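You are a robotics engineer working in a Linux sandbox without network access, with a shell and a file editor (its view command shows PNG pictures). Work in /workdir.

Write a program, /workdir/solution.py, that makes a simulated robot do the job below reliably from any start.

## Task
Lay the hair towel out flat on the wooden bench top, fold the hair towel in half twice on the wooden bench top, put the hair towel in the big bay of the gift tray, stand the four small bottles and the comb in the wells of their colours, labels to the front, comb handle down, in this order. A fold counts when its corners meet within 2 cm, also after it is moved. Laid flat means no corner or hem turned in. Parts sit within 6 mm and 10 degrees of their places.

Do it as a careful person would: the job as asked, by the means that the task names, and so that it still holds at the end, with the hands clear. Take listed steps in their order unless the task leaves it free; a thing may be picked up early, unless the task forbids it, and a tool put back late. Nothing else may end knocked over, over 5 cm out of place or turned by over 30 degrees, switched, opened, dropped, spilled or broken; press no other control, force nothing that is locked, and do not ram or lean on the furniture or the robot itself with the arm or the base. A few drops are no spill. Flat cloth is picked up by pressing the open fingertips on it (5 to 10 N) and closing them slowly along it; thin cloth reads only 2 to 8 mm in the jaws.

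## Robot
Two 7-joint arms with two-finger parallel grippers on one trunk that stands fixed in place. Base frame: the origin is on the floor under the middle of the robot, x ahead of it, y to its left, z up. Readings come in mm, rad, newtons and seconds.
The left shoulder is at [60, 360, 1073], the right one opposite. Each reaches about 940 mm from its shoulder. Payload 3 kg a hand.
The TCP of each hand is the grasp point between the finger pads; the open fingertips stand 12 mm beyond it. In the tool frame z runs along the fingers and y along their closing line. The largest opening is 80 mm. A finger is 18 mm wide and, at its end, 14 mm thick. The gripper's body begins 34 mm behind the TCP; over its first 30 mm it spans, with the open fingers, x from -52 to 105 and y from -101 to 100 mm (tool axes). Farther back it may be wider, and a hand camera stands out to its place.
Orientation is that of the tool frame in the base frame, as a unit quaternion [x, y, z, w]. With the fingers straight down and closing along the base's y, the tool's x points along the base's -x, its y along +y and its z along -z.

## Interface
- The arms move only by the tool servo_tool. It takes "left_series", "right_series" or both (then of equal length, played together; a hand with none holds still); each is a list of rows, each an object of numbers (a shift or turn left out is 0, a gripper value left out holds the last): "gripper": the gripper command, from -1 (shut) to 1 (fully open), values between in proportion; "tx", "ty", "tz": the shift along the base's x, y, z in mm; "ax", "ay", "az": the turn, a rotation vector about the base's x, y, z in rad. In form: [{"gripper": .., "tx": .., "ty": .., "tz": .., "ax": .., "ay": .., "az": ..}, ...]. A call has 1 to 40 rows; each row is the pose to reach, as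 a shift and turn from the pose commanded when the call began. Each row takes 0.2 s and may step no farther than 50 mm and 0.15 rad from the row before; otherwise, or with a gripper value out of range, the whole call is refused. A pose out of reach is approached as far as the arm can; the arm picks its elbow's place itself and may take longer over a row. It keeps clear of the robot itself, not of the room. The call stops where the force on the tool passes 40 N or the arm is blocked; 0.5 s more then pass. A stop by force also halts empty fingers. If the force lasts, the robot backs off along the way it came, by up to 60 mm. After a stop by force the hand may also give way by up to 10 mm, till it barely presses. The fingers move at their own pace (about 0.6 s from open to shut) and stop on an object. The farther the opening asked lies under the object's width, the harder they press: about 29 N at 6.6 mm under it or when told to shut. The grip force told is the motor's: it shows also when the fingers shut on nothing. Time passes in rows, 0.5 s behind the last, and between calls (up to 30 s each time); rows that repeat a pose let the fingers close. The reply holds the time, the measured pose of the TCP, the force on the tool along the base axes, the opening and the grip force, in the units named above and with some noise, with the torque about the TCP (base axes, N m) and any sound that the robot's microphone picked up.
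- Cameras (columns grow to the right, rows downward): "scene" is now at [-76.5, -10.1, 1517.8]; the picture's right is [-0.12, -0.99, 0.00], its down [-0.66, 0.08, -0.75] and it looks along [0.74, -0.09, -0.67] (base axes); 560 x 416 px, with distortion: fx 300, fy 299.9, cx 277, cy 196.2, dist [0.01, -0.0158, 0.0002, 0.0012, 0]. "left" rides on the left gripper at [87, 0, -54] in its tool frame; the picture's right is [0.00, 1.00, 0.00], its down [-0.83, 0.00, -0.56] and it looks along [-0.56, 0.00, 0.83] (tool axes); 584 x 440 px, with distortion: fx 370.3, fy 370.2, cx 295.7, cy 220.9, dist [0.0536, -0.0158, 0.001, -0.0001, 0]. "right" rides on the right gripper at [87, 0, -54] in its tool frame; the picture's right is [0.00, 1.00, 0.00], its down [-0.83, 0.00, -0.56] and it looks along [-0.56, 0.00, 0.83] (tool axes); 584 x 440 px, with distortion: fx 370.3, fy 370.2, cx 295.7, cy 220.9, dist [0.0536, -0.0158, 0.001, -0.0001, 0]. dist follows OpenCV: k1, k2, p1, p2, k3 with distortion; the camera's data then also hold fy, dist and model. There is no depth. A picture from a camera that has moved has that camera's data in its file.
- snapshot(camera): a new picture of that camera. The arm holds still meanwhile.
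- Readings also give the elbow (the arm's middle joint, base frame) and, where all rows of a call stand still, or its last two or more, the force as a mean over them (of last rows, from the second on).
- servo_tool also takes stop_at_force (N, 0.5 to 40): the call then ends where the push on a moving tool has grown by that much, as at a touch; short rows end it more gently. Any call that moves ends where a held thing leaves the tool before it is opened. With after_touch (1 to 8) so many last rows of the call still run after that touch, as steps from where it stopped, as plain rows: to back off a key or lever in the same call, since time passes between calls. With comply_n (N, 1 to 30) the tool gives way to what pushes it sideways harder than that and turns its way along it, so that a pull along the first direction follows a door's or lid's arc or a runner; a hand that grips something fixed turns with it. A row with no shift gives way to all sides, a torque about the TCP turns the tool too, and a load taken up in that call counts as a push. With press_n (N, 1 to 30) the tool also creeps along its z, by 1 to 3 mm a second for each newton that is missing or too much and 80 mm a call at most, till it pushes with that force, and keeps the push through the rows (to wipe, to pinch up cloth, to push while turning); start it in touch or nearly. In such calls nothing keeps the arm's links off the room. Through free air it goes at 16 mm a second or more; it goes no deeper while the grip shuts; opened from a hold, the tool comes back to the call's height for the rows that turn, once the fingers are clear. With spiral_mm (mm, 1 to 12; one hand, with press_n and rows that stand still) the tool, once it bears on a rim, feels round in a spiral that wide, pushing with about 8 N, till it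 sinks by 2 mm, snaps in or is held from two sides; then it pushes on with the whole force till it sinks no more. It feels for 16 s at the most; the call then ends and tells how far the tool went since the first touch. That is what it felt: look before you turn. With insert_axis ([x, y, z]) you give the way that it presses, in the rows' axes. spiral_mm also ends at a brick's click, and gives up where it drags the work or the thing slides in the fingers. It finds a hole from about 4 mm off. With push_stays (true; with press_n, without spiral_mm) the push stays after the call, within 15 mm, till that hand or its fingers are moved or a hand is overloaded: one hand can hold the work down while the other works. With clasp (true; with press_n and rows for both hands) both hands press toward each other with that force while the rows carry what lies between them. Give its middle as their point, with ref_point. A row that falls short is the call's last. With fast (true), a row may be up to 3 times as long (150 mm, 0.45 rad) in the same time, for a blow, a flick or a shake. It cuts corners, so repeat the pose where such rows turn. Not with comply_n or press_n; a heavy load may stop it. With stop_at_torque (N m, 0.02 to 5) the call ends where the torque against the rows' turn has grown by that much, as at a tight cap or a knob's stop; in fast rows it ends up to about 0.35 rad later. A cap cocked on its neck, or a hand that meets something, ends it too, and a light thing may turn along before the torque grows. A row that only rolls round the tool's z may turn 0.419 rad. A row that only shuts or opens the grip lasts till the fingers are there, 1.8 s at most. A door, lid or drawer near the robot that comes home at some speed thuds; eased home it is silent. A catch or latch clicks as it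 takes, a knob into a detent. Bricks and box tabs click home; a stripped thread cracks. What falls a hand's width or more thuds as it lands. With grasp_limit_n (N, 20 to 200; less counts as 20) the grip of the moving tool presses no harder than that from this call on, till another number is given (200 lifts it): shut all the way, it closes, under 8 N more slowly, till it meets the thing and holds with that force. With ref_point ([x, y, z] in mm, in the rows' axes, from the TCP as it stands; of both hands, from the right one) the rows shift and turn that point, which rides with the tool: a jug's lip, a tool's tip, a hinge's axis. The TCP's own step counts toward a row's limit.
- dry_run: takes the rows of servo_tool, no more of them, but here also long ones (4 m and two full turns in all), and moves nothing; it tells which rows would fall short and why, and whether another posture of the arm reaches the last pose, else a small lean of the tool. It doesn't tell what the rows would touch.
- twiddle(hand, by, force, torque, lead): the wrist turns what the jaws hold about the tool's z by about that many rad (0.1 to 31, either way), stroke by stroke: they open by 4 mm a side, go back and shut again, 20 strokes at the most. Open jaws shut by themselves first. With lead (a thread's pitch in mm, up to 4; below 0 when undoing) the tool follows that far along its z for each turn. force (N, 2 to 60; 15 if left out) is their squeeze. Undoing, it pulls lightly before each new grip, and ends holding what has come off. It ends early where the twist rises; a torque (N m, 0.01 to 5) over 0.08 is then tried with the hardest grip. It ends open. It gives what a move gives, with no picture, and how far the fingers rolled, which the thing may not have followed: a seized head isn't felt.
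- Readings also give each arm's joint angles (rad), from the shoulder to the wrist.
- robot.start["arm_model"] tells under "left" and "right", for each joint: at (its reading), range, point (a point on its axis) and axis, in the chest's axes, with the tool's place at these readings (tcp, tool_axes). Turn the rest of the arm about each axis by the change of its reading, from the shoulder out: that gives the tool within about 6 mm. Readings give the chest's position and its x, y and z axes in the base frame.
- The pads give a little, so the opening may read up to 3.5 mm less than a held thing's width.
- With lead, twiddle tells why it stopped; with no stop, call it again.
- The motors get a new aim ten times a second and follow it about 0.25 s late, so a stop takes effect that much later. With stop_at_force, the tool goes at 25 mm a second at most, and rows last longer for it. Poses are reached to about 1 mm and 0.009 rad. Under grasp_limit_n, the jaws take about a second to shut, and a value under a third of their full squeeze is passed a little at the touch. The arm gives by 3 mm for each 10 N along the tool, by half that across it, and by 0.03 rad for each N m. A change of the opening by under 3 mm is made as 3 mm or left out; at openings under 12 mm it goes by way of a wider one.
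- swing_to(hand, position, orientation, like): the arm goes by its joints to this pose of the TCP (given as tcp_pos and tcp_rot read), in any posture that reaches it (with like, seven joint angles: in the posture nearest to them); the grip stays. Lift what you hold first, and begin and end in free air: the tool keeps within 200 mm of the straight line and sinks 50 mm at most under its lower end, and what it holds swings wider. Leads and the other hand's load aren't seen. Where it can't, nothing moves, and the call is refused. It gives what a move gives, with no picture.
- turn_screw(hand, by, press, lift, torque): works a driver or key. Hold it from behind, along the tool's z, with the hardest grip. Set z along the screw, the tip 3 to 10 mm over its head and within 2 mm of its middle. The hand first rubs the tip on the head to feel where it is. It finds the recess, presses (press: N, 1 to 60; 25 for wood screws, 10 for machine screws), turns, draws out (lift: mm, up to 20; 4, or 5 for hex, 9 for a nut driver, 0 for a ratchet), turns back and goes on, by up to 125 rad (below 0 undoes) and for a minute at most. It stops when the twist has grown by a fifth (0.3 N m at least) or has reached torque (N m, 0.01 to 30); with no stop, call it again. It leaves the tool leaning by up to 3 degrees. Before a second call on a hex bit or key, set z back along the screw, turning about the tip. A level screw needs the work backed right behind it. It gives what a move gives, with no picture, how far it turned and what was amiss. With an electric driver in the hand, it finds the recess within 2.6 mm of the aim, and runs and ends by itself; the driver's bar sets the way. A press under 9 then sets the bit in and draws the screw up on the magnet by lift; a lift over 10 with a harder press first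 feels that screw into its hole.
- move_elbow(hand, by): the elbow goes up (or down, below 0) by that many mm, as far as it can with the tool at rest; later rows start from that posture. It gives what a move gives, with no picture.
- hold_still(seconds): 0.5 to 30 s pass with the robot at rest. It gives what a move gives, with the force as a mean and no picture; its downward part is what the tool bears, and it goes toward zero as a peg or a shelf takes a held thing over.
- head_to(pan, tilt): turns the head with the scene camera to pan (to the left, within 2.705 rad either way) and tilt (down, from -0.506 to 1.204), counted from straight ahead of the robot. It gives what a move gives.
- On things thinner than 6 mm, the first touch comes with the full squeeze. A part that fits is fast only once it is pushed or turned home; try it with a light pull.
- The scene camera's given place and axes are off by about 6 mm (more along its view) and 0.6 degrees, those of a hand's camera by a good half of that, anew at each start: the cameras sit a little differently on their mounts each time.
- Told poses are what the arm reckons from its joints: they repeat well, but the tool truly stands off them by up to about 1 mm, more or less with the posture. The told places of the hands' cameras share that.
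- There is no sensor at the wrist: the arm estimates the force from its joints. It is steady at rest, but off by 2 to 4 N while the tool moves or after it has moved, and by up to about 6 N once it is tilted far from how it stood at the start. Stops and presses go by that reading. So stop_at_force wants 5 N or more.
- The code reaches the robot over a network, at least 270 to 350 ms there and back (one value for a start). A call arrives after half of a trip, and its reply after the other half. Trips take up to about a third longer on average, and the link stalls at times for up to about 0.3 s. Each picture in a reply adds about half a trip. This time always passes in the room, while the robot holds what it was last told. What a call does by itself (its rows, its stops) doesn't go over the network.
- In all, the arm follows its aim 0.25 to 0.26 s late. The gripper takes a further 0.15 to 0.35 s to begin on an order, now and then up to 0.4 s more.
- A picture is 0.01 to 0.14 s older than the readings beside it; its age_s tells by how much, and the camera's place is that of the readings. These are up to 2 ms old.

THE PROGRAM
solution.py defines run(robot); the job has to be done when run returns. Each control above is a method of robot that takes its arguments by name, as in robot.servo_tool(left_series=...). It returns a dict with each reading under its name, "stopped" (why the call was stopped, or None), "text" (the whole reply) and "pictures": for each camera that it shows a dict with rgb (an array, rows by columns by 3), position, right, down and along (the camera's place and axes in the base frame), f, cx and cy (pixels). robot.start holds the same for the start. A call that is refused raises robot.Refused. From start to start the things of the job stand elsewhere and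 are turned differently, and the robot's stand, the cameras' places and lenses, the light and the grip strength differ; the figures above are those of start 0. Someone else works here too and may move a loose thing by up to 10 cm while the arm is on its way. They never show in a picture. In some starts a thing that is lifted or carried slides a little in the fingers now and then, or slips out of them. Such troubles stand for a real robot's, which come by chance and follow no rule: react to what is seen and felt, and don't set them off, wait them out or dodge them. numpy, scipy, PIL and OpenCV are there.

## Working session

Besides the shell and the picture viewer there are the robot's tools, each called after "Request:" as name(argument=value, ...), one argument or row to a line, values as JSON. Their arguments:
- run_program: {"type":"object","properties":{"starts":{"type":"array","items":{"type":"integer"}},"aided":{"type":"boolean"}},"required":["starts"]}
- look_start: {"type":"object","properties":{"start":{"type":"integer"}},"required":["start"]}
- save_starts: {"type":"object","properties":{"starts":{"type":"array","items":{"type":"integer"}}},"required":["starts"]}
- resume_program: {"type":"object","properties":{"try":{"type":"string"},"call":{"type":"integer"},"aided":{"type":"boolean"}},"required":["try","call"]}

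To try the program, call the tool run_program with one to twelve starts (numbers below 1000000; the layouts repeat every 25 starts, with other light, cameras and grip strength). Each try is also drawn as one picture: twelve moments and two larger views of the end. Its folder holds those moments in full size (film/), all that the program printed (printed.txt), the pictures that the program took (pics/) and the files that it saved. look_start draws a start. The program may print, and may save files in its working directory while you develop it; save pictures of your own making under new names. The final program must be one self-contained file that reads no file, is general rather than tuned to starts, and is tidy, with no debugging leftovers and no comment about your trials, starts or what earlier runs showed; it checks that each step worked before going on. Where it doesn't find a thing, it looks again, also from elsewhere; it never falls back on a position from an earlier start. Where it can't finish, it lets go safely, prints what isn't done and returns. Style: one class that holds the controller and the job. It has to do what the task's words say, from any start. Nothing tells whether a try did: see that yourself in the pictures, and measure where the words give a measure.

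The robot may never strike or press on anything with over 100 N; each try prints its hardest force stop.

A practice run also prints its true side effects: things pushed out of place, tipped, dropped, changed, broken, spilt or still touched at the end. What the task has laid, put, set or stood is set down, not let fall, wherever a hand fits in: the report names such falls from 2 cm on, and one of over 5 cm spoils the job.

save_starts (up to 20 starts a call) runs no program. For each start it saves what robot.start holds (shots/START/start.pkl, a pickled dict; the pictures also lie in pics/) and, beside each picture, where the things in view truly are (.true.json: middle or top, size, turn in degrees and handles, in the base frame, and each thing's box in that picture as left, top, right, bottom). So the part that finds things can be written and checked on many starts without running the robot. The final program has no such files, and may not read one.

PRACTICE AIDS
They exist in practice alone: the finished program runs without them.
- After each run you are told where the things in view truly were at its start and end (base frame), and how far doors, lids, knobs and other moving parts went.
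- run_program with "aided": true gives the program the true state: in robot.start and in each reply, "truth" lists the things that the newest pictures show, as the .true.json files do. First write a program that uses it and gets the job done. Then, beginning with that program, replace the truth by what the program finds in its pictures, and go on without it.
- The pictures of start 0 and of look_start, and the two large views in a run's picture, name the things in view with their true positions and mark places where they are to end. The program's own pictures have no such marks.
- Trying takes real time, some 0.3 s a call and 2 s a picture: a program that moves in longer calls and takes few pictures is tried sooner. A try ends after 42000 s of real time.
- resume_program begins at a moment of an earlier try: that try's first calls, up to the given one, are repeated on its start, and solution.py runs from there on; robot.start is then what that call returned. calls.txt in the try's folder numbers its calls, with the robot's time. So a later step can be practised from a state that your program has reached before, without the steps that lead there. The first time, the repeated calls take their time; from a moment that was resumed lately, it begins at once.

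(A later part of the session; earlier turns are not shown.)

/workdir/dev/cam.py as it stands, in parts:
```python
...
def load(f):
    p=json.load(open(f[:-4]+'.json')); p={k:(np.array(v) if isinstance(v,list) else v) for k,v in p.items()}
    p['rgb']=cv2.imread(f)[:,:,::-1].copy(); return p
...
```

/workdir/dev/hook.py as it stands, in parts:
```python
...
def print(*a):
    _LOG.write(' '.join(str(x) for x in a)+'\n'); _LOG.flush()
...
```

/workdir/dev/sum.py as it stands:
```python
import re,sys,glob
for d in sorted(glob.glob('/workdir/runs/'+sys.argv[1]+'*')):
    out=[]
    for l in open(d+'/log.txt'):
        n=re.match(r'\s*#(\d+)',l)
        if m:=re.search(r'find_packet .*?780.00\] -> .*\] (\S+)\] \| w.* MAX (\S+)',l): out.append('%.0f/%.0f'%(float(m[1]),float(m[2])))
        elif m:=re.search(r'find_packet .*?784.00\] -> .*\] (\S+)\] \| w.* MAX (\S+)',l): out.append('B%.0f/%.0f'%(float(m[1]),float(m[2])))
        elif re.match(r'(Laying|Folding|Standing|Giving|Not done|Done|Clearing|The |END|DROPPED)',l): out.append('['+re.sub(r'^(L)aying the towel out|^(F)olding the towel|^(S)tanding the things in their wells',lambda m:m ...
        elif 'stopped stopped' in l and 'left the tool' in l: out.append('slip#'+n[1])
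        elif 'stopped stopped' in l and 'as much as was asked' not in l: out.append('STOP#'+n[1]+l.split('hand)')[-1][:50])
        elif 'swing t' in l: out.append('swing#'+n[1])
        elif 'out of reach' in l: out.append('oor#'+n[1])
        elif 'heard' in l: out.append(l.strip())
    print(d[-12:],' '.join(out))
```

Request:
run_program(
  starts=[612,613,614,615,616,617,618,619,620,621,622,623],
  aided=true,
)

```text
start 612: the program ran to its end; ended at 2638 s after 919 calls; force stops 0; side effects: none; picture: runs/050_start612/film.png
truly, at the start (base frame, mm): hair towel middle [694.0, 206.0, 809.0], its own corners [[791.0, 265.0, 783.0], [675.0, 179.0, 783.0], [582.0, 262.0, 783.0], [820.0, 197.0, 790.0]], 19% lying open; wooden bench top top [770.0, -50.0, 780.0], turned -90.0 degrees; big bay of the gift tray top [667.0, -140.0, 784.0], turned -90.0 degrees; mini shampoo middle [721.0, -360.0, 833.0], turned -141.0 degrees; mini conditioner middle [628.0, -395.0, 841.0], turned -105.0 degrees; hair oil middle [616.0, -285.0, 829.0], turned 165.0 degrees; hair serum middle [568.0, -415.0, 833.0], turned -90.0 degrees; comb middle [568.0, -359.0, 855.0], turned -90.0 degrees
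truly, at the end (base frame, mm): hair towel middle [665.0, -153.0, 796.0], its own corners [[571.0, -218.0, 808.0], [567.0, -223.0, 787.0], [556.0, -216.0, 791.0], [558.0, -218.0, 804.0]], 26% lying open; wooden bench top top [770.0, -50.0, 780.0], turned -90.0 degrees; big bay of the gift tray top [666.0, -150.0, 784.0], turned -92.0 degrees; mini shampoo middle [834.0, -78.0, 837.0], turned -90.0 degrees; mini conditioner middle [833.0, -126.0, 837.0], turned -92.0 degrees; hair oil middle [831.0, -171.0, 825.0], turned 178.0 degrees; hair serum middle [830.0, -206.0, 829.0], turned 178.0 degrees; comb middle [832.0, -240.0, 852.0], turned -2.0 degrees; kit board middle [600.0, -354.0, 795.0], turned -88.0 degrees
truly, parts that move: flip lid turns from 0 (shut) to 165 (open) degrees: 0 at the start, 0 to 0 on the way, 0 at the end; kitchen scale tare button slides from 0 (shut) to 2 (open) mm: -0 at the start, -0 to -0 on the way, -0 at the end; flip lid turns from 0 (shut) to 165 (open) degrees: 0 at the start, 0 to 0 on the way, 0 at the end; flip lid turns from 0 (shut) to 165 (open) degrees: 0 at the start, 0 to 0 on the way, 0 at the end; flip lid turns from 0 (shut) to 165 (open) degrees: 0 at the start, 0 to 0 on the way, 0 at the end; flip lid turns from 0 (shut) to 165 (open) degrees: 0 at the start, 0 to 0 on the way, 0 at the end

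start 613: the program ran to its end; ended at 606 s after 255 calls; force stops 0; side effects: none; picture: runs/050_start613/film.png
truly, at the start (base frame, mm): hair towel middle [658.0, 52.0, 803.0], its own corners [[772.0, 98.0, 783.0], [638.0, 38.0, 785.0], [567.0, 146.0, 784.0], [727.0, -64.0, 784.0]], 24% lying open; wooden bench top top [770.0, -150.0, 780.0], turned -90.0 degrees; big bay of the gift tray top [667.0, -240.0, 784.0], turned -90.0 degrees; mini shampoo middle [763.0, -448.0, 833.0], turned -107.0 degrees; mini conditioner middle [628.0, -495.0, 841.0], turned -105.0 degrees; hair oil middle [604.0, -593.0, 821.0], turned -2.0 degrees; hair serum middle [568.0, -515.0, 833.0], turned -90.0 degrees; comb middle [568.0, -459.0, 855.0], turned -90.0 degrees; kit board middle [600.0, -455.0, 795.0], turned -90.0 degrees; gift tray middle [705.0, -240.0, 798.0], turned -90.0 degrees
truly, at the end (base frame, mm): hair towel middle [668.0, -241.0, 796.0], its own corners [[572.0, -310.0, 787.0], [572.0, -307.0, 809.0], [563.0, -308.0, 798.0], [559.0, -307.0, 792.0]], 26% lying open; wooden bench top top [770.0, -150.0, 780.0], turned -90.0 degrees; big bay of the gift tray top [668.0, -240.0, 784.0], turned -90.0 degrees; mini shampoo middle [834.0, -163.0, 837.0], turned -90.0 degrees; mini conditioner middle [834.0, -212.0, 837.0], turned -91.0 degrees; hair oil middle [834.0, -257.0, 825.0], turned 0.0 degrees; hair serum middle [833.0, -291.0, 829.0], turned 179.0 degrees; comb middle [837.0, -326.0, 852.0], turned 0.0 degrees; kit board middle [599.0, -455.0, 795.0], turned -90.0 degrees
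truly, parts that move: flip lid turns from 0 (shut) to 165 (open) degrees: 0 at the start, 0 to 0 on the way, 0 at the end; flip lid turns from 0 (shut) to 165 (open) degrees: 0 at the start, 0 to 0 on the way, 0 at the end; flip lid turns from 0 (shut) to 165 (open) degrees: 0 at the start, 0 to 0 on the way, 0 at the end; kitchen scale tare button slides from 0 (shut) to 2 (open) mm: -0 at the start, -0 to -0 on the way, -0 at the end; flip lid turns from 0 (shut) to 165 (open) degrees: 0 at the start, 0 to 0 on the way, 0 at the end; flip lid turns from 0 (shut) to 165 (open) degrees: 0 at the start, 0 to 0 on the way, 0 at the end

start 614: the program ran to its end; ended at 621 s after 250 calls; force stops 0; side effects: none; picture: runs/050_start614/film.png
truly, at the start (base frame, mm): hair towel middle [720.0, 21.0, 810.0], its own corners [[825.0, 66.0, 783.0], [696.0, -3.0, 784.0], [613.0, 92.0, 784.0], [845.0, -1.0, 783.0]], 19% lying open; wooden bench top top [770.0, -250.0, 780.0], turned -90.0 degrees; big bay of the gift tray top [667.0, -340.0, 784.0], turned -90.0 degrees; mini shampoo middle [583.0, -699.0, 833.0], turned 94.0 degrees; mini conditioner middle [628.0, -595.0, 841.0], turned -105.0 degrees; hair oil middle [658.0, -494.0, 829.0], turned -117.0 degrees; hair serum middle [568.0, -615.0, 833.0], turned -90.0 degrees; comb middle [568.0, -559.0, 855.0], turned -90.0 degrees; kit board middle [600.0, -555.0, 795.0], turned -90.0 degrees; gift tray middle [705.0, -340.0, 798.0], turned -90.0 degrees
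truly, at the end (base frame, mm): hair towel middle [667.0, -342.0, 796.0], its own corners [[559.0, -405.0, 790.0], [563.0, -413.0, 799.0], [571.0, -410.0, 806.0], [572.0, -412.0, 788.0]], 26% lying open; wooden bench top top [770.0, -250.0, 780.0], turned -90.0 degrees; big bay of the gift tray top [667.0, -339.0, 784.0], turned -90.0 degrees; mini shampoo middle [832.0, -263.0, 837.0], turned -90.0 degrees; mini conditioner middle [834.0, -311.0, 837.0], turned -89.0 degrees; hair oil middle [833.0, -356.0, 825.0], turned 0.0 degrees; hair serum middle [833.0, -390.0, 829.0], turned 179.0 degrees; comb middle [836.0, -426.0, 851.0], turned 0.0 degrees; kit board middle [601.0, -555.0, 795.0], turned -90.0 degrees
truly, parts that move: flip lid turns from 0 (shut) to 165 (open) degrees: 0 at the start, 0 to 0 on the way, 0 at the end; kitchen scale tare button slides from 0 (shut) to 2 (open) mm: -0 at the start, -0 to -0 on the way, -0 at the end; flip lid turns from 0 (shut) to 165 (open) degrees: 0 at the start, 0 to 0 on the way, 0 at the end; flip lid turns from 0 (shut) to 165 (open) degrees: 0 at the start, 0 to 0 on the way, 0 at the end; flip lid turns from 0 (shut) to 165 (open) degrees: 0 at the start, 0 to 0 on the way, 0 at the end

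start 615: the program ran to its end; ended at 625 s after 252 calls; force stops 0; side effects: none; picture: runs/050_start615/film.png
truly, at the start (base frame, mm): hair towel middle [699.0, 66.0, 808.0], its own corners [[813.0, 76.0, 783.0], [681.0, 39.0, 783.0], [642.0, 178.0, 783.0], [701.0, -11.0, 784.0]], 20% lying open; wooden bench top top [770.0, -150.0, 780.0], turned -90.0 degrees; big bay of the gift tray top [667.0, -240.0, 784.0], turned -90.0 degrees; mini shampoo middle [621.0, -594.0, 833.0], turned -147.0 degrees; mini conditioner middle [628.0, -495.0, 841.0], turned -105.0 degrees; hair oil middle [722.0, -414.0, 821.0], turned 44.0 degrees; hair serum middle [568.0, -515.0, 833.0], turned -90.0 degrees; comb middle [568.0, -459.0, 855.0], turned -90.0 degrees; kit board middle [600.0, -455.0, 795.0], turned -90.0 degrees; gift tray middle [705.0, -240.0, 798.0], turned -90.0 degrees
truly, at the end (base frame, mm): hair towel middle [670.0, -242.0, 796.0], its own corners [[561.0, -301.0, 791.0], [566.0, -310.0, 801.0], [570.0, -306.0, 807.0], [574.0, -308.0, 788.0]], 25% lying open; wooden bench top top [770.0, -150.0, 780.0], turned -90.0 degrees; big bay of the gift tray top [668.0, -241.0, 784.0], turned -90.0 degrees; mini shampoo middle [833.0, -165.0, 837.0], turned -90.0 degrees; mini conditioner middle [834.0, -213.0, 837.0], turned -91.0 degrees; hair oil middle [834.0, -258.0, 825.0], turned -178.0 degrees; hair serum middle [833.0, -293.0, 829.0], turned 179.0 degrees; comb middle [837.0, -328.0, 852.0], turned 0.0 degrees; kit board middle [600.0, -455.0, 795.0], turned -90.0 degrees
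truly, parts that move: flip lid turns from 0 (shut) to 165 (open) degrees: 0 at the start, 0 to 0 on the way, 0 at the end; kitchen scale tare button slides from 0 (shut) to 2 (open) mm: -0 at the start, -0 to -0 on the way, -0 at the end; flip lid turns from 0 (shut) to 165 (open) degrees: 0 at the start, 0 to 0 on the way, 0 at the end; flip lid turns from 0 (shut) to 165 (open) degrees: 0 at the start, 0 to 0 on the way, 0 at the end; flip lid turns from 0 (shut) to 165 (open) degrees: 0 at the start, 0 to 0 on the way, 0 at the end

start 616: the program ran to its end; ended at 912 s after 372 calls; force stops 0; side effects: none; picture: runs/050_start616/film.png
truly, at the start (base frame, mm): hair towel middle [608.0, 13.0, 807.0], its own corners [[725.0, 25.0, 783.0], [593.0, -13.0, 783.0], [544.0, 126.0, 783.0], [613.0, -69.0, 783.0]], 21% lying open; wooden bench top top [770.0, -250.0, 780.0], turned -90.0 degrees; big bay of the gift tray top [667.0, -340.0, 784.0], turned -90.0 degrees; mini shampoo middle [530.0, -692.0, 833.0], turned -96.0 degrees; mini conditioner middle [628.0, -595.0, 841.0], turned -105.0 degrees; hair oil middle [706.0, -656.0, 821.0], turned 38.0 degrees; hair serum middle [568.0, -615.0, 833.0], turned -90.0 degrees; comb middle [568.0, -559.0, 855.0], turned -90.0 degrees; kit board middle [600.0, -555.0, 795.0], turned -90.0 degrees
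truly, at the end (base frame, mm): hair towel middle [669.0, -344.0, 796.0], its own corners [[558.0, -403.0, 791.0], [559.0, -409.0, 800.0], [570.0, -404.0, 806.0], [569.0, -409.0, 788.0]], 26% lying open; wooden bench top top [770.0, -250.0, 780.0], turned -90.0 degrees; big bay of the gift tray top [668.0, -341.0, 784.0], turned -90.0 degrees; mini shampoo middle [835.0, -267.0, 837.0], turned -92.0 degrees; mini conditioner middle [835.0, -315.0, 837.0], turned -91.0 degrees; hair oil middle [834.0, -359.0, 825.0], turned 177.0 degrees; hair serum middle [834.0, -394.0, 829.0], turned 178.0 degrees; comb middle [838.0, -428.0, 852.0], turned -1.0 degrees; kit board middle [600.0, -555.0, 795.0], turned -90.0 degrees
truly, parts that move: flip lid turns from 0 (shut) to 165 (open) degrees: 0 at the start, 0 to 0 on the way, 0 at the end; kitchen scale tare button slides from 0 (shut) to 2 (open) mm: -0 at the start, -0 to -0 on the way, -0 at the end; flip lid turns from 0 (shut) to 165 (open) degrees: 0 at the start, 0 to 0 on the way, 0 at the end; flip lid turns from 0 (shut) to 165 (open) degrees: 0 at the start, 0 to 0 on the way, 0 at the end; flip lid turns from 0 (shut) to 165 (open) degrees: 0 at the start, 0 to 0 on the way, 0 at the end

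start 617: the program ran to its end; ended at 855 s after 335 calls; force stops 0; side effects: none; picture: runs/050_start617/film.png
truly, at the start (base frame, mm): hair towel middle [742.0, 141.0, 809.0], its own corners [[845.0, 187.0, 783.0], [717.0, 118.0, 785.0], [635.0, 212.0, 784.0], [866.0, 125.0, 784.0]], 19% lying open; wooden bench top top [770.0, -150.0, 780.0], turned -90.0 degrees; big bay of the gift tray top [667.0, -240.0, 784.0], turned -90.0 degrees; mini shampoo middle [731.0, -458.0, 833.0], turned -55.0 degrees; mini conditioner middle [628.0, -495.0, 841.0], turned -105.0 degrees; hair oil middle [652.0, -669.0, 821.0], turned 50.0 degrees; hair serum middle [568.0, -515.0, 833.0], turned -90.0 degrees; comb middle [568.0, -459.0, 855.0], turned -90.0 degrees; kit board middle [600.0, -455.0, 795.0], turned -90.0 degrees; gift tray middle [705.0, -240.0, 798.0], turned -90.0 degrees
truly, at the end (base frame, mm): hair towel middle [668.0, -243.0, 796.0], its own corners [[571.0, -309.0, 787.0], [569.0, -307.0, 806.0], [561.0, -308.0, 800.0], [558.0, -305.0, 795.0]], 26% lying open; wooden bench top top [770.0, -150.0, 780.0], turned -90.0 degrees; big bay of the gift tray top [667.0, -240.0, 784.0], turned -90.0 degrees; mini shampoo middle [832.0, -164.0, 837.0], turned -91.0 degrees; mini conditioner middle [833.0, -212.0, 837.0], turned -90.0 degrees; hair oil middle [834.0, -257.0, 825.0], turned -179.0 degrees; hair serum middle [833.0, -291.0, 829.0], turned 179.0 degrees; comb middle [836.0, -326.0, 852.0], turned 0.0 degrees; kit board middle [599.0, -455.0, 795.0], turned -90.0 degrees
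truly, parts that move: flip lid turns from 0 (shut) to 165 (open) degrees: 0 at the start, 0 to 0 on the way, 0 at the end; kitchen scale tare button slides from 0 (shut) to 2 (open) mm: -0 at the start, -0 to -0 on the way, -0 at the end; top drawer unit drawer slides from 0 (shut) to 455 (open) mm: 0 at the start, 0 to 0 on the way, 0 at the end; flip lid turns from 0 (shut) to 165 (open) degrees: 0 at the start, 0 to 0 on the way, 0 at the end; flip lid turns from 0 (shut) to 165 (open) degrees: 0 at the start, 0 to 0 on the way, 0 at the end

start 618: the program ran to its end; ended at 1247 s after 465 calls; force stops 0; side effects: none; picture: runs/050_start618/film.png
truly, at the start (base frame, mm): hair towel middle [622.0, 26.0, 808.0], its own corners [[739.0, 37.0, 783.0], [599.0, 4.0, 783.0], [558.0, 138.0, 783.0], [627.0, -63.0, 783.0]], 22% lying open; wooden bench top top [770.0, -200.0, 780.0], turned -90.0 degrees; big bay of the gift tray top [667.0, -290.0, 784.0], turned -90.0 degrees; mini shampoo middle [606.0, -461.0, 841.0], turned 112.0 degrees; mini conditioner middle [628.0, -545.0, 841.0], turned -105.0 degrees; hair oil middle [735.0, -446.0, 821.0], turned -96.0 degrees; hair serum middle [568.0, -565.0, 833.0], turned -90.0 degrees; comb middle [568.0, -509.0, 855.0], turned -90.0 degrees; gift tray middle [705.0, -290.0, 798.0], turned -90.0 degrees; lab beaker middle [995.0, 175.0, 827.0], turned -180.0 degrees
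truly, at the end (base frame, mm): hair towel middle [667.0, -290.0, 796.0], its own corners [[570.0, -356.0, 787.0], [572.0, -358.0, 806.0], [564.0, -358.0, 800.0], [559.0, -356.0, 795.0]], 27% lying open; wooden bench top top [770.0, -200.0, 780.0], turned -90.0 degrees; big bay of the gift tray top [667.0, -290.0, 784.0], turned -90.0 degrees; mini shampoo middle [833.0, -215.0, 837.0], turned -90.0 degrees; mini conditioner middle [833.0, -263.0, 837.0], turned -89.0 degrees; hair oil middle [833.0, -308.0, 825.0], turned 0.0 degrees; hair serum middle [833.0, -342.0, 829.0], turned 177.0 degrees; comb middle [835.0, -376.0, 852.0], turned -1.0 degrees; kit board middle [600.0, -505.0, 795.0], turned -90.0 degrees
truly, parts that move: flip lid turns from 0 (shut) to 165 (open) degrees: 0 at the start, 0 to 0 on the way, 0 at the end; flip lid turns from 0 (shut) to 165 (open) degrees: 0 at the start, 0 to 0 on the way, 0 at the end; flip lid turns from 0 (shut) to 165 (open) degrees: 0 at the start, 0 to 0 on the way, 0 at the end; kitchen scale tare button slides from 0 (shut) to 2 (open) mm: -0 at the start, -0 to -0 on the way, -0 at the end; flip lid turns from 0 (shut) to 165 (open) degrees: 0 at the start, 0 to 0 on the way, 0 at the end; flip lid turns from 0 (shut) to 165 (open) degrees: 0 at the start, 0 to 0 on the way, 0 at the end

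start 619: the program ran to its end; ended at 1729 s after 627 calls; force stops 0; side effects: none; picture: runs/050_start619/film.png
truly, at the start (base frame, mm): hair towel middle [672.0, 197.0, 809.0], its own corners [[775.0, 249.0, 783.0], [652.0, 169.0, 783.0], [564.0, 262.0, 783.0], [799.0, 178.0, 786.0]], 19% lying open; wooden bench top top [770.0, -100.0, 780.0], turned -90.0 degrees; big bay of the gift tray top [667.0, -190.0, 784.0], turned -90.0 degrees; mini shampoo middle [731.0, -464.0, 833.0], turned -166.0 degrees; mini conditioner middle [625.0, -438.0, 841.0], turned -103.0 degrees; hair oil middle [743.0, -385.0, 821.0], turned -7.0 degrees; hair serum middle [565.0, -460.0, 833.0], turned -88.0 degrees; comb middle [564.0, -403.0, 855.0], turned -88.0 degrees; kit board middle [596.0, -399.0, 795.0], turned -88.0 degrees; gift tray middle [705.0, -190.0, 798.0], turned -90.0 degrees
truly, at the end (base frame, mm): hair towel middle [668.0, -199.0, 796.0], its own corners [[562.0, -264.0, 803.0], [556.0, -259.0, 791.0], [568.0, -262.0, 787.0], [571.0, -260.0, 811.0]], 26% lying open; wooden bench top top [770.0, -100.0, 780.0], turned -90.0 degrees; big bay of the gift tray top [666.0, -197.0, 784.0], turned -91.0 degrees; mini shampoo middle [833.0, -124.0, 837.0], turned -88.0 degrees; mini conditioner middle [833.0, -172.0, 837.0], turned -91.0 degrees; hair oil middle [832.0, -216.0, 825.0], turned 179.0 degrees; hair serum middle [831.0, -251.0, 829.0], turned 178.0 degrees; comb middle [834.0, -286.0, 852.0], turned -1.0 degrees; kit board middle [596.0, -399.0, 795.0], turned -88.0 degrees
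truly, parts that move: flip lid turns from 0 (shut) to 165 (open) degrees: 0 at the start, 0 to 0 on the way, 0 at the end; kitchen scale tare button slides from 0 (shut) to 2 (open) mm: -0 at the start, -0 to -0 on the way, -0 at the end; flip lid turns from 0 (shut) to 165 (open) degrees: 0 at the start, 0 to 0 on the way, 0 at the end; flip lid turns from 0 (shut) to 165 (open) degrees: 0 at the start, 0 to 0 on the way, 0 at the end

start 620: the program ran to its end; ended at 711 s after 299 calls; force stops 0; side effects: none; picture: runs/050_start620/film.png
truly, at the start (base frame, mm): hair towel middle [653.0, 89.0, 809.0], its own corners [[763.0, 129.0, 783.0], [631.0, 70.0, 785.0], [559.0, 177.0, 783.0], [672.0, 5.0, 783.0]], 21% lying open; wooden bench top top [770.0, -150.0, 780.0], turned -90.0 degrees; big bay of the gift tray top [667.0, -240.0, 784.0], turned -90.0 degrees; mini shampoo middle [646.0, -390.0, 841.0], turned -140.0 degrees; mini conditioner middle [628.0, -495.0, 841.0], turned -105.0 degrees; hair oil middle [587.0, -391.0, 829.0], turned 60.0 degrees; hair serum middle [568.0, -515.0, 833.0], turned -90.0 degrees; comb middle [568.0, -459.0, 855.0], turned -90.0 degrees; kit board middle [600.0, -455.0, 795.0], turned -90.0 degrees; gift tray middle [705.0, -240.0, 798.0], turned -90.0 degrees
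truly, at the end (base frame, mm): hair towel middle [667.0, -240.0, 796.0], its own corners [[559.0, -300.0, 792.0], [558.0, -305.0, 801.0], [570.0, -309.0, 805.0], [568.0, -308.0, 789.0]], 27% lying open; wooden bench top top [770.0, -150.0, 780.0], turned -90.0 degrees; big bay of the gift tray top [667.0, -240.0, 784.0], turned -90.0 degrees; mini shampoo middle [834.0, -164.0, 837.0], turned -90.0 degrees; mini conditioner middle [834.0, -212.0, 837.0], turned -90.0 degrees; hair oil middle [833.0, -257.0, 825.0], turned 179.0 degrees; hair serum middle [833.0, -291.0, 829.0], turned -179.0 degrees; comb middle [836.0, -326.0, 851.0], turned 0.0 degrees; kit board middle [599.0, -455.0, 795.0], turned -90.0 degrees
truly, parts that move: flip lid turns from 0 (shut) to 165 (open) degrees: 0 at the start, 0 to 0 on the way, 0 at the end; kitchen scale tare button slides from 0 (shut) to 2 (open) mm: -0 at the start, -0 to -0 on the way, -0 at the end; flip lid turns from 0 (shut) to 165 (open) degrees: 0 at the start, 0 to 0 on the way, 0 at the end; flip lid turns from 0 (shut) to 165 (open) degrees: 0 at the start, 0 to 0 on the way, 0 at the end; flip lid turns from 0 (shut) to 165 (open) degrees: 0 at the start, 0 to 0 on the way, 0 at the end

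start 621: the program ran to its end; ended at 1071 s after 406 calls; force stops 0; side effects: none; picture: runs/050_start621/film.png
truly, at the start (base frame, mm): hair towel middle [658.0, 131.0, 809.0], its own corners [[762.0, 179.0, 783.0], [632.0, 108.0, 784.0], [552.0, 203.0, 784.0], [780.0, 105.0, 784.0]], 19% lying open; wooden bench top top [770.0, -150.0, 780.0], turned -90.0 degrees; big bay of the gift tray top [667.0, -240.0, 784.0], turned -90.0 degrees; mini shampoo middle [739.0, -452.0, 833.0], turned 20.0 degrees; mini conditioner middle [622.0, -493.0, 841.0], turned -107.0 degrees; hair oil middle [593.0, -609.0, 821.0], turned -153.0 degrees; hair serum middle [561.0, -511.0, 833.0], turned -92.0 degrees; comb middle [563.0, -454.0, 855.0], turned -92.0 degrees; kit board middle [595.0, -452.0, 795.0], turned -92.0 degrees; gift tray middle [705.0, -240.0, 798.0], turned -90.0 degrees
truly, at the end (base frame, mm): hair towel middle [670.0, -241.0, 796.0], its own corners [[575.0, -306.0, 809.0], [570.0, -307.0, 787.0], [560.0, -300.0, 792.0], [561.0, -306.0, 801.0]], 26% lying open; wooden bench top top [770.0, -150.0, 780.0], turned -90.0 degrees; big bay of the gift tray top [668.0, -239.0, 784.0], turned -90.0 degrees; mini shampoo middle [834.0, -162.0, 837.0], turned -88.0 degrees; mini conditioner middle [835.0, -210.0, 837.0], turned -90.0 degrees; hair oil middle [835.0, -255.0, 825.0], turned -178.0 degrees; hair serum middle [835.0, -289.0, 829.0], turned -180.0 degrees; comb middle [840.0, -324.0, 852.0], turned 0.0 degrees; kit board middle [595.0, -452.0, 795.0], turned -92.0 degrees
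truly, parts that move: flip lid turns from 0 (shut) to 165 (open) degrees: 0 at the start, 0 to 0 on the way, 0 at the end; kitchen scale tare button slides from 0 (shut) to 2 (open) mm: -0 at the start, -0 to -0 on the way, -0 at the end; flip lid turns from 0 (shut) to 165 (open) degrees: 0 at the start, 0 to 0 on the way, 0 at the end; flip lid turns from 0 (shut) to 165 (open) degrees: 0 at the start, 0 to 0 on the way, 0 at the end; flip lid turns from 0 (shut) to 165 (open) degrees: 0 at the start, 0 to 0 on the way, 0 at the end

start 622: the program ran to its end; ended at 1247 s after 483 calls; force stops 0; side effects: none; picture: runs/050_start622/film.png
truly, at the start (base frame, mm): hair towel middle [653.0, 25.0, 808.0], its own corners [[765.0, 58.0, 783.0], [631.0, 9.0, 785.0], [557.0, 118.0, 784.0], [688.0, -64.0, 783.0]], 21% lying open; wooden bench top top [770.0, -250.0, 780.0], turned -90.0 degrees; big bay of the gift tray top [667.0, -340.0, 784.0], turned -90.0 degrees; mini shampoo middle [747.0, -607.0, 833.0], turned -76.0 degrees; mini conditioner middle [628.0, -595.0, 841.0], turned -105.0 degrees; hair oil middle [651.0, -688.0, 794.0], turned 180.0 degrees; hair serum middle [568.0, -615.0, 833.0], turned -90.0 degrees; comb middle [568.0, -559.0, 855.0], turned -90.0 degrees; kit board middle [600.0, -555.0, 795.0], turned -90.0 degrees; gift tray middle [705.0, -340.0, 798.0], turned -90.0 degrees
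truly, at the end (base frame, mm): hair towel middle [669.0, -344.0, 797.0], its own corners [[561.0, -409.0, 792.0], [563.0, -414.0, 798.0], [576.0, -413.0, 805.0], [568.0, -401.0, 787.0]], 26% lying open; wooden bench top top [770.0, -250.0, 780.0], turned -90.0 degrees; big bay of the gift tray top [667.0, -341.0, 784.0], turned -90.0 degrees; mini shampoo middle [834.0, -265.0, 837.0], turned -90.0 degrees; mini conditioner middle [833.0, -314.0, 837.0], turned -91.0 degrees; hair oil middle [833.0, -359.0, 825.0], turned -178.0 degrees; hair serum middle [833.0, -393.0, 829.0], turned -179.0 degrees; comb middle [836.0, -427.0, 852.0], turned 0.0 degrees; kit board middle [600.0, -555.0, 795.0], turned -90.0 degrees
truly, parts that move: flip lid turns from 0 (shut) to 165 (open) degrees: 0 at the start, 0 to 0 on the way, 0 at the end; kitchen scale tare button slides from 0 (shut) to 2 (open) mm: -0 at the start, -0 to -0 on the way, -0 at the end; top drawer unit drawer slides from 0 (shut) to 455 (open) mm: 0 at the start, 0 to 0 on the way, 0 at the end; flip lid turns from 0 (shut) to 165 (open) degrees: 0 at the start, 0 to 0 on the way, 0 at the end; flip lid turns from 0 (shut) to 165 (open) degrees: 0 at the start, 0 to 0 on the way, 0 at the end; flip lid turns from 0 (shut) to 165 (open) degrees: 0 at the start, 0 to 0 on the way, 0 at the end; flip lid turns from 0 (shut) to 165 (open) degrees: 0 at the start, 0 to 0 on the way, 0 at the end

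start 623: the program ran to its end; ended at 665 s after 275 calls; force stops 0; side effects: none; picture: runs/050_start623/film.png
truly, at the start (base frame, mm): hair towel middle [725.0, 84.0, 808.0], its own corners [[820.0, 149.0, 783.0], [702.0, 59.0, 783.0], [618.0, 146.0, 786.0], [855.0, 88.0, 797.0]], 20% lying open; wooden bench top top [770.0, -150.0, 780.0], turned -90.0 degrees; big bay of the gift tray top [667.0, -240.0, 784.0], turned -90.0 degrees; mini shampoo middle [742.0, -423.0, 833.0], turned 19.0 degrees; mini conditioner middle [622.0, -491.0, 841.0], turned -105.0 degrees; hair oil middle [760.0, -583.0, 821.0], turned -172.0 degrees; hair serum middle [562.0, -512.0, 833.0], turned -90.0 degrees; comb middle [562.0, -455.0, 855.0], turned -90.0 degrees; gift tray middle [705.0, -240.0, 798.0], turned -90.0 degrees
truly, at the end (base frame, mm): hair towel middle [665.0, -241.0, 797.0], its own corners [[573.0, -308.0, 811.0], [569.0, -312.0, 787.0], [561.0, -306.0, 792.0], [557.0, -309.0, 803.0]], 26% lying open; wooden bench top top [770.0, -150.0, 780.0], turned -90.0 degrees; big bay of the gift tray top [668.0, -239.0, 784.0], turned -90.0 degrees; mini shampoo middle [835.0, -163.0, 837.0], turned -90.0 degrees; mini conditioner middle [834.0, -211.0, 837.0], turned -91.0 degrees; hair oil middle [834.0, -256.0, 825.0], turned -1.0 degrees; hair serum middle [834.0, -291.0, 829.0], turned 179.0 degrees; comb middle [838.0, -325.0, 852.0], turned 0.0 degrees; kit board middle [594.0, -451.0, 795.0], turned -90.0 degrees
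truly, parts that move: flip lid turns from 0 (shut) to 165 (open) degrees: 0 at the start, 0 to 0 on the way, 0 at the end; kitchen scale tare button slides from 0 (shut) to 2 (open) mm: -0 at the start, -0 to -0 on the way, -0 at the end; top drawer unit drawer slides from 0 (shut) to 455 (open) mm: 0 at the start, 0 to 0 on the way, 0 at the end; flip lid turns from 0 (shut) to 165 (open) degrees: 0 at the start, 0 to 0 on the way, 0 at the end; flip lid turns from 0 (shut) to 165 (open) degrees: 0 at the start, 0 to 0 on the way, 0 at the end; flip lid turns from 0 (shut) to 165 (open) degrees: 0 at the start, 0 to 0 on the way, 0 at the end; flip lid turns from 0 (shut) to 165 (open) degrees: 0 at the start, 0 to 0 on the way, 0 at the end
```

```bash
cd /workdir; python3 dev/sum.py 050
```

```text
050_start612 18/33 [F: the corners do not meet.] swing#90 slip#97 swing#106 swing#160 swing#266 17/11 [F: the corners do not meet.] slip#366 swing#467 slip#476 [L: stopped in row 12 (left hand): the held thing left the tool; the co] swing#531 17/11 [F: the corners do not meet.] swing#697 14/10 8/10 B15/13 B16/14 [S: the comb does not go in.] [Done.]
050_start613 7/11 8/12 B14/13 swing#125 [Done.]
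050_start614 14/11 9/12 B16/15 B17/15 swing#125 swing#249 [Done.]
050_start615 14/11 12/12 B15/14 [Done.]
050_start616 slip#50 [L: stopped in row 8 (right hand): the held thing left the tool; the co] 7/11 7/11 B14/13 swing#175 [S: the conditioner does not go in.] slip#310 [S: stopped in row 4 (right hand): the held thing left the tool; the co] [Done.]
050_start617 15/17 [F: the corners do not meet.] swing#143 11/10 8/12 B15/14 [Done.]
050_start618 swing#51 slip#86 [L: stopped in row 11 (right hand): the held thing left the tool; the c] swing#88 swing#105 slip#140 [L: stopped in row 2 (right hand): the held thing left the tool; the co] swing#205 [F: the towel is not folded evenly.] 11/7 8/8 B13/13 swing#342 [Done.]
050_start619 24/27 [F: the corners do not meet.] swing#206 swing#269 slip#304 [L: stopped in row 4 (right hand): the held thing left the tool; the co] slip#313 swing#322 swing#337 slip#356 [L: the left hand has no hold on the cloth.] swing#374 swing#411 14/10 11/10 B18/15 slip#541 [S: stopped in row 4 (right hand): the held thing left the tool; the co] [Done.]
050_start620 9/11 10/13 B13/15 swing#134 [S: the shampoo is not where it was.] [Done.]
050_start621 inf/33 [F: the corners do not meet.] swing#156 swing#171 slip#179 swing#202 9/11 8/12 B18/15 [Done.]
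050_start622 slip#26 [L: stopped in row 18 (left hand): the held thing left the tool; the co] 11/11 10/13 B19/17 [F: the corners have moved apart.] swing#169 slip#205 swing#214 14/15 7/15 B15/16 swing#324 [Done.]
050_start623 swing#30 swing#58 14/14 11/15 B19/16 B17/16 swing#148 [Done.]
```

```bash
cd /workdir; grep -B22 -A12 "the comb does not go in\.$" runs/050_start612/log.txt | cut -c1-220; echo ======; grep -B20 -A14 "the conditioner does not go in\.$" runs/050_start616/log.txt | cut -c1-220
```

```text
   #859 twist right servo_tool [0.831, -0.318, -0.948, 2.503, -0.272, 0.789, -0.7] [516.1, -405.8, 995.5] [74.0, -444.0, 1387.9]
  inspect comb [567.8, -355.4, 788.0] [-0.2, 0.0, 57.3] -177.98 0.70 0.00 0.00 | T [568.0, -359.0] z788.0 y-90.0 t0
PLAN comb 3.25 6.00 [0.0, -5.0, 112.0] [[567.2, -350.3, 900.0] 92.02 [0.2, -0.0] None] [[824.4, -239.6, 896.0] 178.50 [0.0, 0.0] None]
  hover comb [0.7, -1.4, 0.0] 0.49 1.00 | T [568.0, -359.0] z788.0 y-90.0 t0
  shut 5.90 6.00 30.50 [0.1, 0.2, -0.4]
  way 567,-350,826 603,-334,826 640,-318,826 677,-302,826 714,-287,826 751,-271,828 787,-255,828 824,-239,832 824,-239,832
  held comb [-1.2, 2.3, -0.0] [0.1, 0.1, 0.0] 0.60 slid [0.3, -0.6, -5.0] [0.4, -0.4, 0.0] 0.53 [643.5, -322.7, 826.0] 5.90 | T [644.0, -326.0] z826.0 y-63.0 t0
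  held comb [3.1, 0.3, -0.0] [0.1, 0.2, -0.0] 0.22 slid [1.8, 0.4, -2.3] [0.4, 0.1, -0.0] 0.22 [829.2, -239.3, 819.5] 5.90 | T [833.0, -240.0] z819.0 y-2.0 t0
  tray [828.3, -239.4, 784.0] 0.48
   #872 stopped stopped in row 11 (right hand): the force on the tool changed by as much as was asked; the commanded pose now 
  down [0.2, -0.7, 24.1] [0.50 1.10 2.20]
  held comb [2.2, 0.3, 0.0] [-0.7, -0.2, -0.0] 0.21 slid [1.6, 0.2, -3.5] [-0.1, -0.1, -0.0] 0.18 [827.6, -239.0, 819.8] 5.90 | T [827.0, -240.0] z820.0 y-1.0 t1
  tray [828.3, -239.3, 784.0] 0.50
   #875 stopped stopped in row 10 (right hand): the force on the tool changed by as much as was asked; the commanded pose now 
  down [1.2, -0.3, 23.8] [-0.30 -0.60 1.40]
  held comb [-0.4, 0.2, 0.0] [0.2, -0.1, -0.0] 0.22 slid [0.3, 0.2, -4.1] [0.2, -0.1, -0.0] 0.23 [827.5, -239.7, 819.6] 5.90 | T [825.0, -240.0] z819.0 y-1.0 t1
  tray [826.2, -239.2, 784.0] 0.46
   #878 stopped stopped in row 9 (right hand): the force on the tool changed by as much as was asked; the commanded pose now l
  down [0.4, 0.3, 24.1] [1.40 1.00 -0.10]
  way 817,-239,828 781,-255,828 745,-271,828 709,-287,826 674,-302,826 638,-318,826 602,-334,826 567,-350,835 567,-350,835
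   #881 stopped stopped in row 20 (right hand): the force on the tool changed by as much as was asked; the commanded pose now 
#882 t2557 transfer  -> !! the comb does not go in | w 80.0 19.1 | 
Standing the things in their wells: the comb does not go in.
  traysupport 0.56
#892 t2581 measure_tray [] -> None | w 80.0 80.0 | 
   #895 twist right servo_tool [0.698, 0.117, -1.105, 1.894, 0.11, 1.197, -1.665] [597.1, -565.4, 1111.8] [164.0, -369.0, 1383.2]
  not kept comb [0.9, 5.6, 0.0] 0.58
  search comb [568.4, -349.7, 788.0] [0.0, 0.0, 1.0] -178.41 0.58
   #897 twist right servo_tool [0.714, -0.272, -0.82, 2.505, -0.194, 0.78, -0.745] [516.2, -401.0, 995.4] [75.9, -425.9, 1391.9]
  inspect comb [567.8, -351.7, 788.0] [-0.0, 0.3, 57.3] -176.39 0.68 0.00 0.00 | T [568.0, -355.0] z788.0 y-88.0 t0
PLAN comb 5.20 6.00 [0.0, -5.0, 112.0] [[567.4, -346.2, 900.0] -86.39 [0.0, -0.3] None] [[824.5, -239.4, 896.0] -1.63 [0.0, 0.0] None]
  hover comb [-0.4, 1.0, -0.0] 0.35 1.00 | T [568.0, -355.0] z788.0 y-88.0 t0
  shut 5.90 6.00 31.60 [0.2, -0.0, 0.5]
  way 567,-346,826 604,-330,826 640,-315,826 677,-300,826 714,-285,827 750,-269,828 787,-254,828 824,-239,832 824,-239,832
  held comb [-0.2, -0.9, 0.0] [-0.2, 0.2, -0.0] 0.57 slid [-0.0, -1.4, -0.9] [-0.2, 0.2, -0.0] 0.56 [642.9, -319.9, 825.6] 5.90 | T [644.0, -322.0] z826.0 y-62.0 t1
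======
  inspect conditioner [629.0, -595.7, 787.4] [0.0, 0.0, 57.3] 165.64 0.74 0.00 0.00 | T [628.0, -595.0] z788.0 y-105.0 t0
PLAN conditioner 16.45 23.00 [0.0, 0.0, 86.0] [[629.0, -595.7, 873.4] 75.64 [7.4, 29.1] None] [[835.3, -315.4, 870.0] 89.64 [0.2, 30.0] None]
  hover conditioner [0.2, 1.0, 0.0] 0.70 0.98 | T [628.0, -595.0] z788.0 y-105.0 t0
  shut 22.60 23.00 20.30 [0.0, -0.4, -0.2]
  way 628,-596,821 670,-560,831 713,-525,831 740,-478,831 767,-431,831 794,-385,879 821,-338,901 835,-315,866
  held conditioner [1.2, 1.6, -0.0] [0.4, 0.3, -0.0] 0.43 slid [0.8, 0.1, -5.4] [0.1, -0.9, -0.0] 0.58 [691.8, -542.8, 832.1] 22.60 | T [692.0, -543.0] z833.0 y-102.0 t0
  held conditioner [-0.1, -2.6, 0.0] [0.5, 1.6, -0.0] 0.45 slid [-0.7, -2.5, -5.5] [1.0, 1.1, -0.0] 0.30 [835.1, -315.8, 820.1] 22.60 | T [835.0, -316.0] z821.0 y-91.0 t0
  tray [836.3, -314.1, 784.0] 0.41
   #253 stopped stopped in row 10 (right hand): the force on the tool changed by as much as was asked; the commanded pose now 
  down [-0.6, -0.9, 22.1] [-0.40 -3.10 1.60]
  held conditioner [0.8, -0.6, 0.0] [-0.5, 0.3, -0.0] 0.39 slid [1.0, -0.3, -5.0] [-0.6, 0.2, -0.0] 0.29 [836.2, -314.1, 820.5] 22.60 | T [836.0, -313.0] z821.0 y-90.0 t2
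  tray [836.0, -313.6, 784.0] 0.45
   #256 stopped stopped in row 10 (right hand): the force on the tool changed by as much as was asked; the commanded pose now 
  down [0.9, -0.4, 22.7] [-0.90 -3.40 1.20]
  held conditioner [-0.6, 0.0, -0.0] [0.5, 0.5, -0.0] 0.44 slid [-0.7, 0.6, -5.4] [0.5, 0.0, -0.0] 0.38 [835.8, -313.4, 819.9] 22.60 | T [835.0, -312.0] z820.0 y-91.0 t2
  tray [836.3, -312.7, 784.0] 0.44
   #259 stopped stopped in row 9 (right hand): the force on the tool changed by as much as was asked; the commanded pose now l
  down [-0.6, 0.8, 22.8] [-2.40 -3.80 1.70]
  way 835,-312,900 803,-355,879 771,-399,832 740,-442,832 708,-486,832 676,-529,832 644,-573,832 629,-595,835
#263 t692 transfer  -> !! the conditioner does not go in | w 79.5 35.5 | 
Standing the things in their wells: the conditioner does not go in.
  traysupport 0.59
#273 t714 measure_tray [] -> None | w 79.5 79.5 | 
  inspect conditioner [629.8, -596.1, 787.7] [0.0, 0.0, 57.3] 165.81 0.74 0.00 0.00 | T [629.0, -595.0] z788.0 y-105.0 t0
PLAN conditioner 16.05 23.00 [0.0, 0.0, 86.0] [[629.8, -596.1, 873.7] 75.81 [7.4, 29.1] None] [[835.5, -315.5, 870.0] 89.61 [0.2, 30.0] None]
  hover conditioner [0.5, 0.9, 0.0] 0.70 0.98 | T [629.0, -595.0] z788.0 y-105.0 t0
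  shut 22.60 23.00 22.90 [0.4, 0.3, -0.2]
  way 629,-596,821 671,-561,831 713,-525,831 740,-479,831 767,-432,831 794,-385,879 821,-339,901 835,-315,866
  held conditioner [0.7, 2.9, -0.0] [0.2, -1.3, -0.0] 0.72 slid [0.2, 0.9, -4.8] [0.2, -0.9, -0.0] 0.58 [693.3, -542.8, 831.6] 22.60 | T [693.0, -542.0] z832.0 y-102.0 t1
  held conditioner [0.1, 0.2, 0.0] [0.5, -0.6, -0.0] 0.49 slid [0.4, -2.6, -5.3] [0.3, 1.3, -0.0] 0.29 [836.1, -315.8, 819.9] 22.60 | T [836.0, -315.0] z820.0 y-91.0 t1
  tray [835.8, -315.0, 784.0] 0.46
  down [-0.6, -0.8, -0.0] [-1.80 -3.90 0.30]
#292 t755 transfer  -> None | w 79.5 35.5 | 
  inspect conditioner [836.6, -314.5, 783.5] [-0.8, -0.5, 57.3] 179.74 0.71 0.00 0.00 | T [835.0, -315.0] z784.0 y-91.0 t0
  inspect serum [568.8, -615.5, 788.0] [0.0, 0.0, 57.3] -90.30 0.57 20.94 -90.30 | T [568.0, -615.0] z788.0 y-90.0 t0
```

```bash
cd /workdir && python3 - <<'E'
import glob,pickle,numpy as np
for d in ['048_start603','050_start612','050_start619']:
    for f in sorted(glob.glob('/workdir/runs/'+d+'/packet_*.pk')):
        T=pickle.load(open(f,'rb'))['truth']
        print(d,f[-6:-3],[(n,t.get('centre',t.get('top')),t.get('yaw')) for n,t in T.items() if 'tray' in n])
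E
grep -E "^#[0-9]+ t[0-9]+ (survey|pinch|drape|drag_out|let_go|turn_over)" runs/050_start619/log.txt | awk '{print $1,$3,$(NF-12),$(NF-11),$(NF-9),$(NF-8),$(NF-6),$(NF-5),$(NF-3),$(NF-2)}' | tr -d '[],' | awk '{m=$4; if($6<m)m=$6; if($8<m)m=$8; if($10<m)m=$10; if(m<-60) print}' | head -30
```

```text
048_start603 101 [('big bay of the gift tray', [664.0, -152.0, 784.0], -92.0), ('gift tray', [702.0, -153.0, 798.0], -92.0)]
048_start603 220 [('big bay of the gift tray', [664.0, -152.0, 784.0], -92.0), ('gift tray', [702.0, -153.0, 798.0], -92.0)]
048_start603 415 [('big bay of the gift tray', [664.0, -152.0, 784.0], -92.0), ('gift tray', [702.0, -153.0, 798.0], -92.0)]
048_start603 422 [('big bay of the gift tray', [664.0, -152.0, 784.0], -92.0), ('gift tray', [702.0, -153.0, 798.0], -92.0)]
048_start603 445 [('big bay of the gift tray', [664.0, -152.0, 784.0], -92.0), ('gift tray', [702.0, -153.0, 798.0], -92.0)]
050_start612 088 [('big bay of the gift tray', [666.0, -149.0, 784.0], -91.0), ('gift tray', [704.0, -150.0, 798.0], -91.0)]
050_start612 305 [('big bay of the gift tray', [666.0, -149.0, 784.0], -91.0), ('gift tray', [704.0, -150.0, 798.0], -91.0)]
050_start612 570 [('big bay of the gift tray', [665.0, -150.0, 784.0], -91.0), ('gift tray', [703.0, -151.0, 798.0], -91.0)]
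050_start612 723 [('big bay of the gift tray', [665.0, -150.0, 784.0], -91.0), ('gift tray', [703.0, -151.0, 798.0], -91.0)]
050_start612 730 [('big bay of the gift tray', [665.0, -150.0, 784.0], -91.0), ('gift tray', [703.0, -151.0, 798.0], -91.0)]
050_start612 753 [('big bay of the gift tray', [665.0, -150.0, 784.0], -91.0), ('gift tray', [703.0, -151.0, 798.0], -91.0)]
050_start612 758 [('big bay of the gift tray', [665.0, -150.0, 784.0], -91.0), ('gift tray', [703.0, -151.0, 798.0], -91.0)]
050_start619 088 [('big bay of the gift tray', [666.0, -198.0, 784.0], -91.0), ('gift tray', [704.0, -199.0, 798.0], -91.0)]
050_start619 450 [('big bay of the gift tray', [666.0, -198.0, 784.0], -91.0), ('gift tray', [704.0, -199.0, 798.0], -91.0)]
050_start619 457 [('big bay of the gift tray', [666.0, -198.0, 784.0], -91.0), ('gift tray', [704.0, -199.0, 798.0], -91.0)]
050_start619 480 [('big bay of the gift tray', [666.0, -198.0, 784.0], -91.0), ('gift tray', [704.0, -199.0, 798.0], -91.0)]
#356 drape 632 -202 658 28 487 -123 604 -43
```

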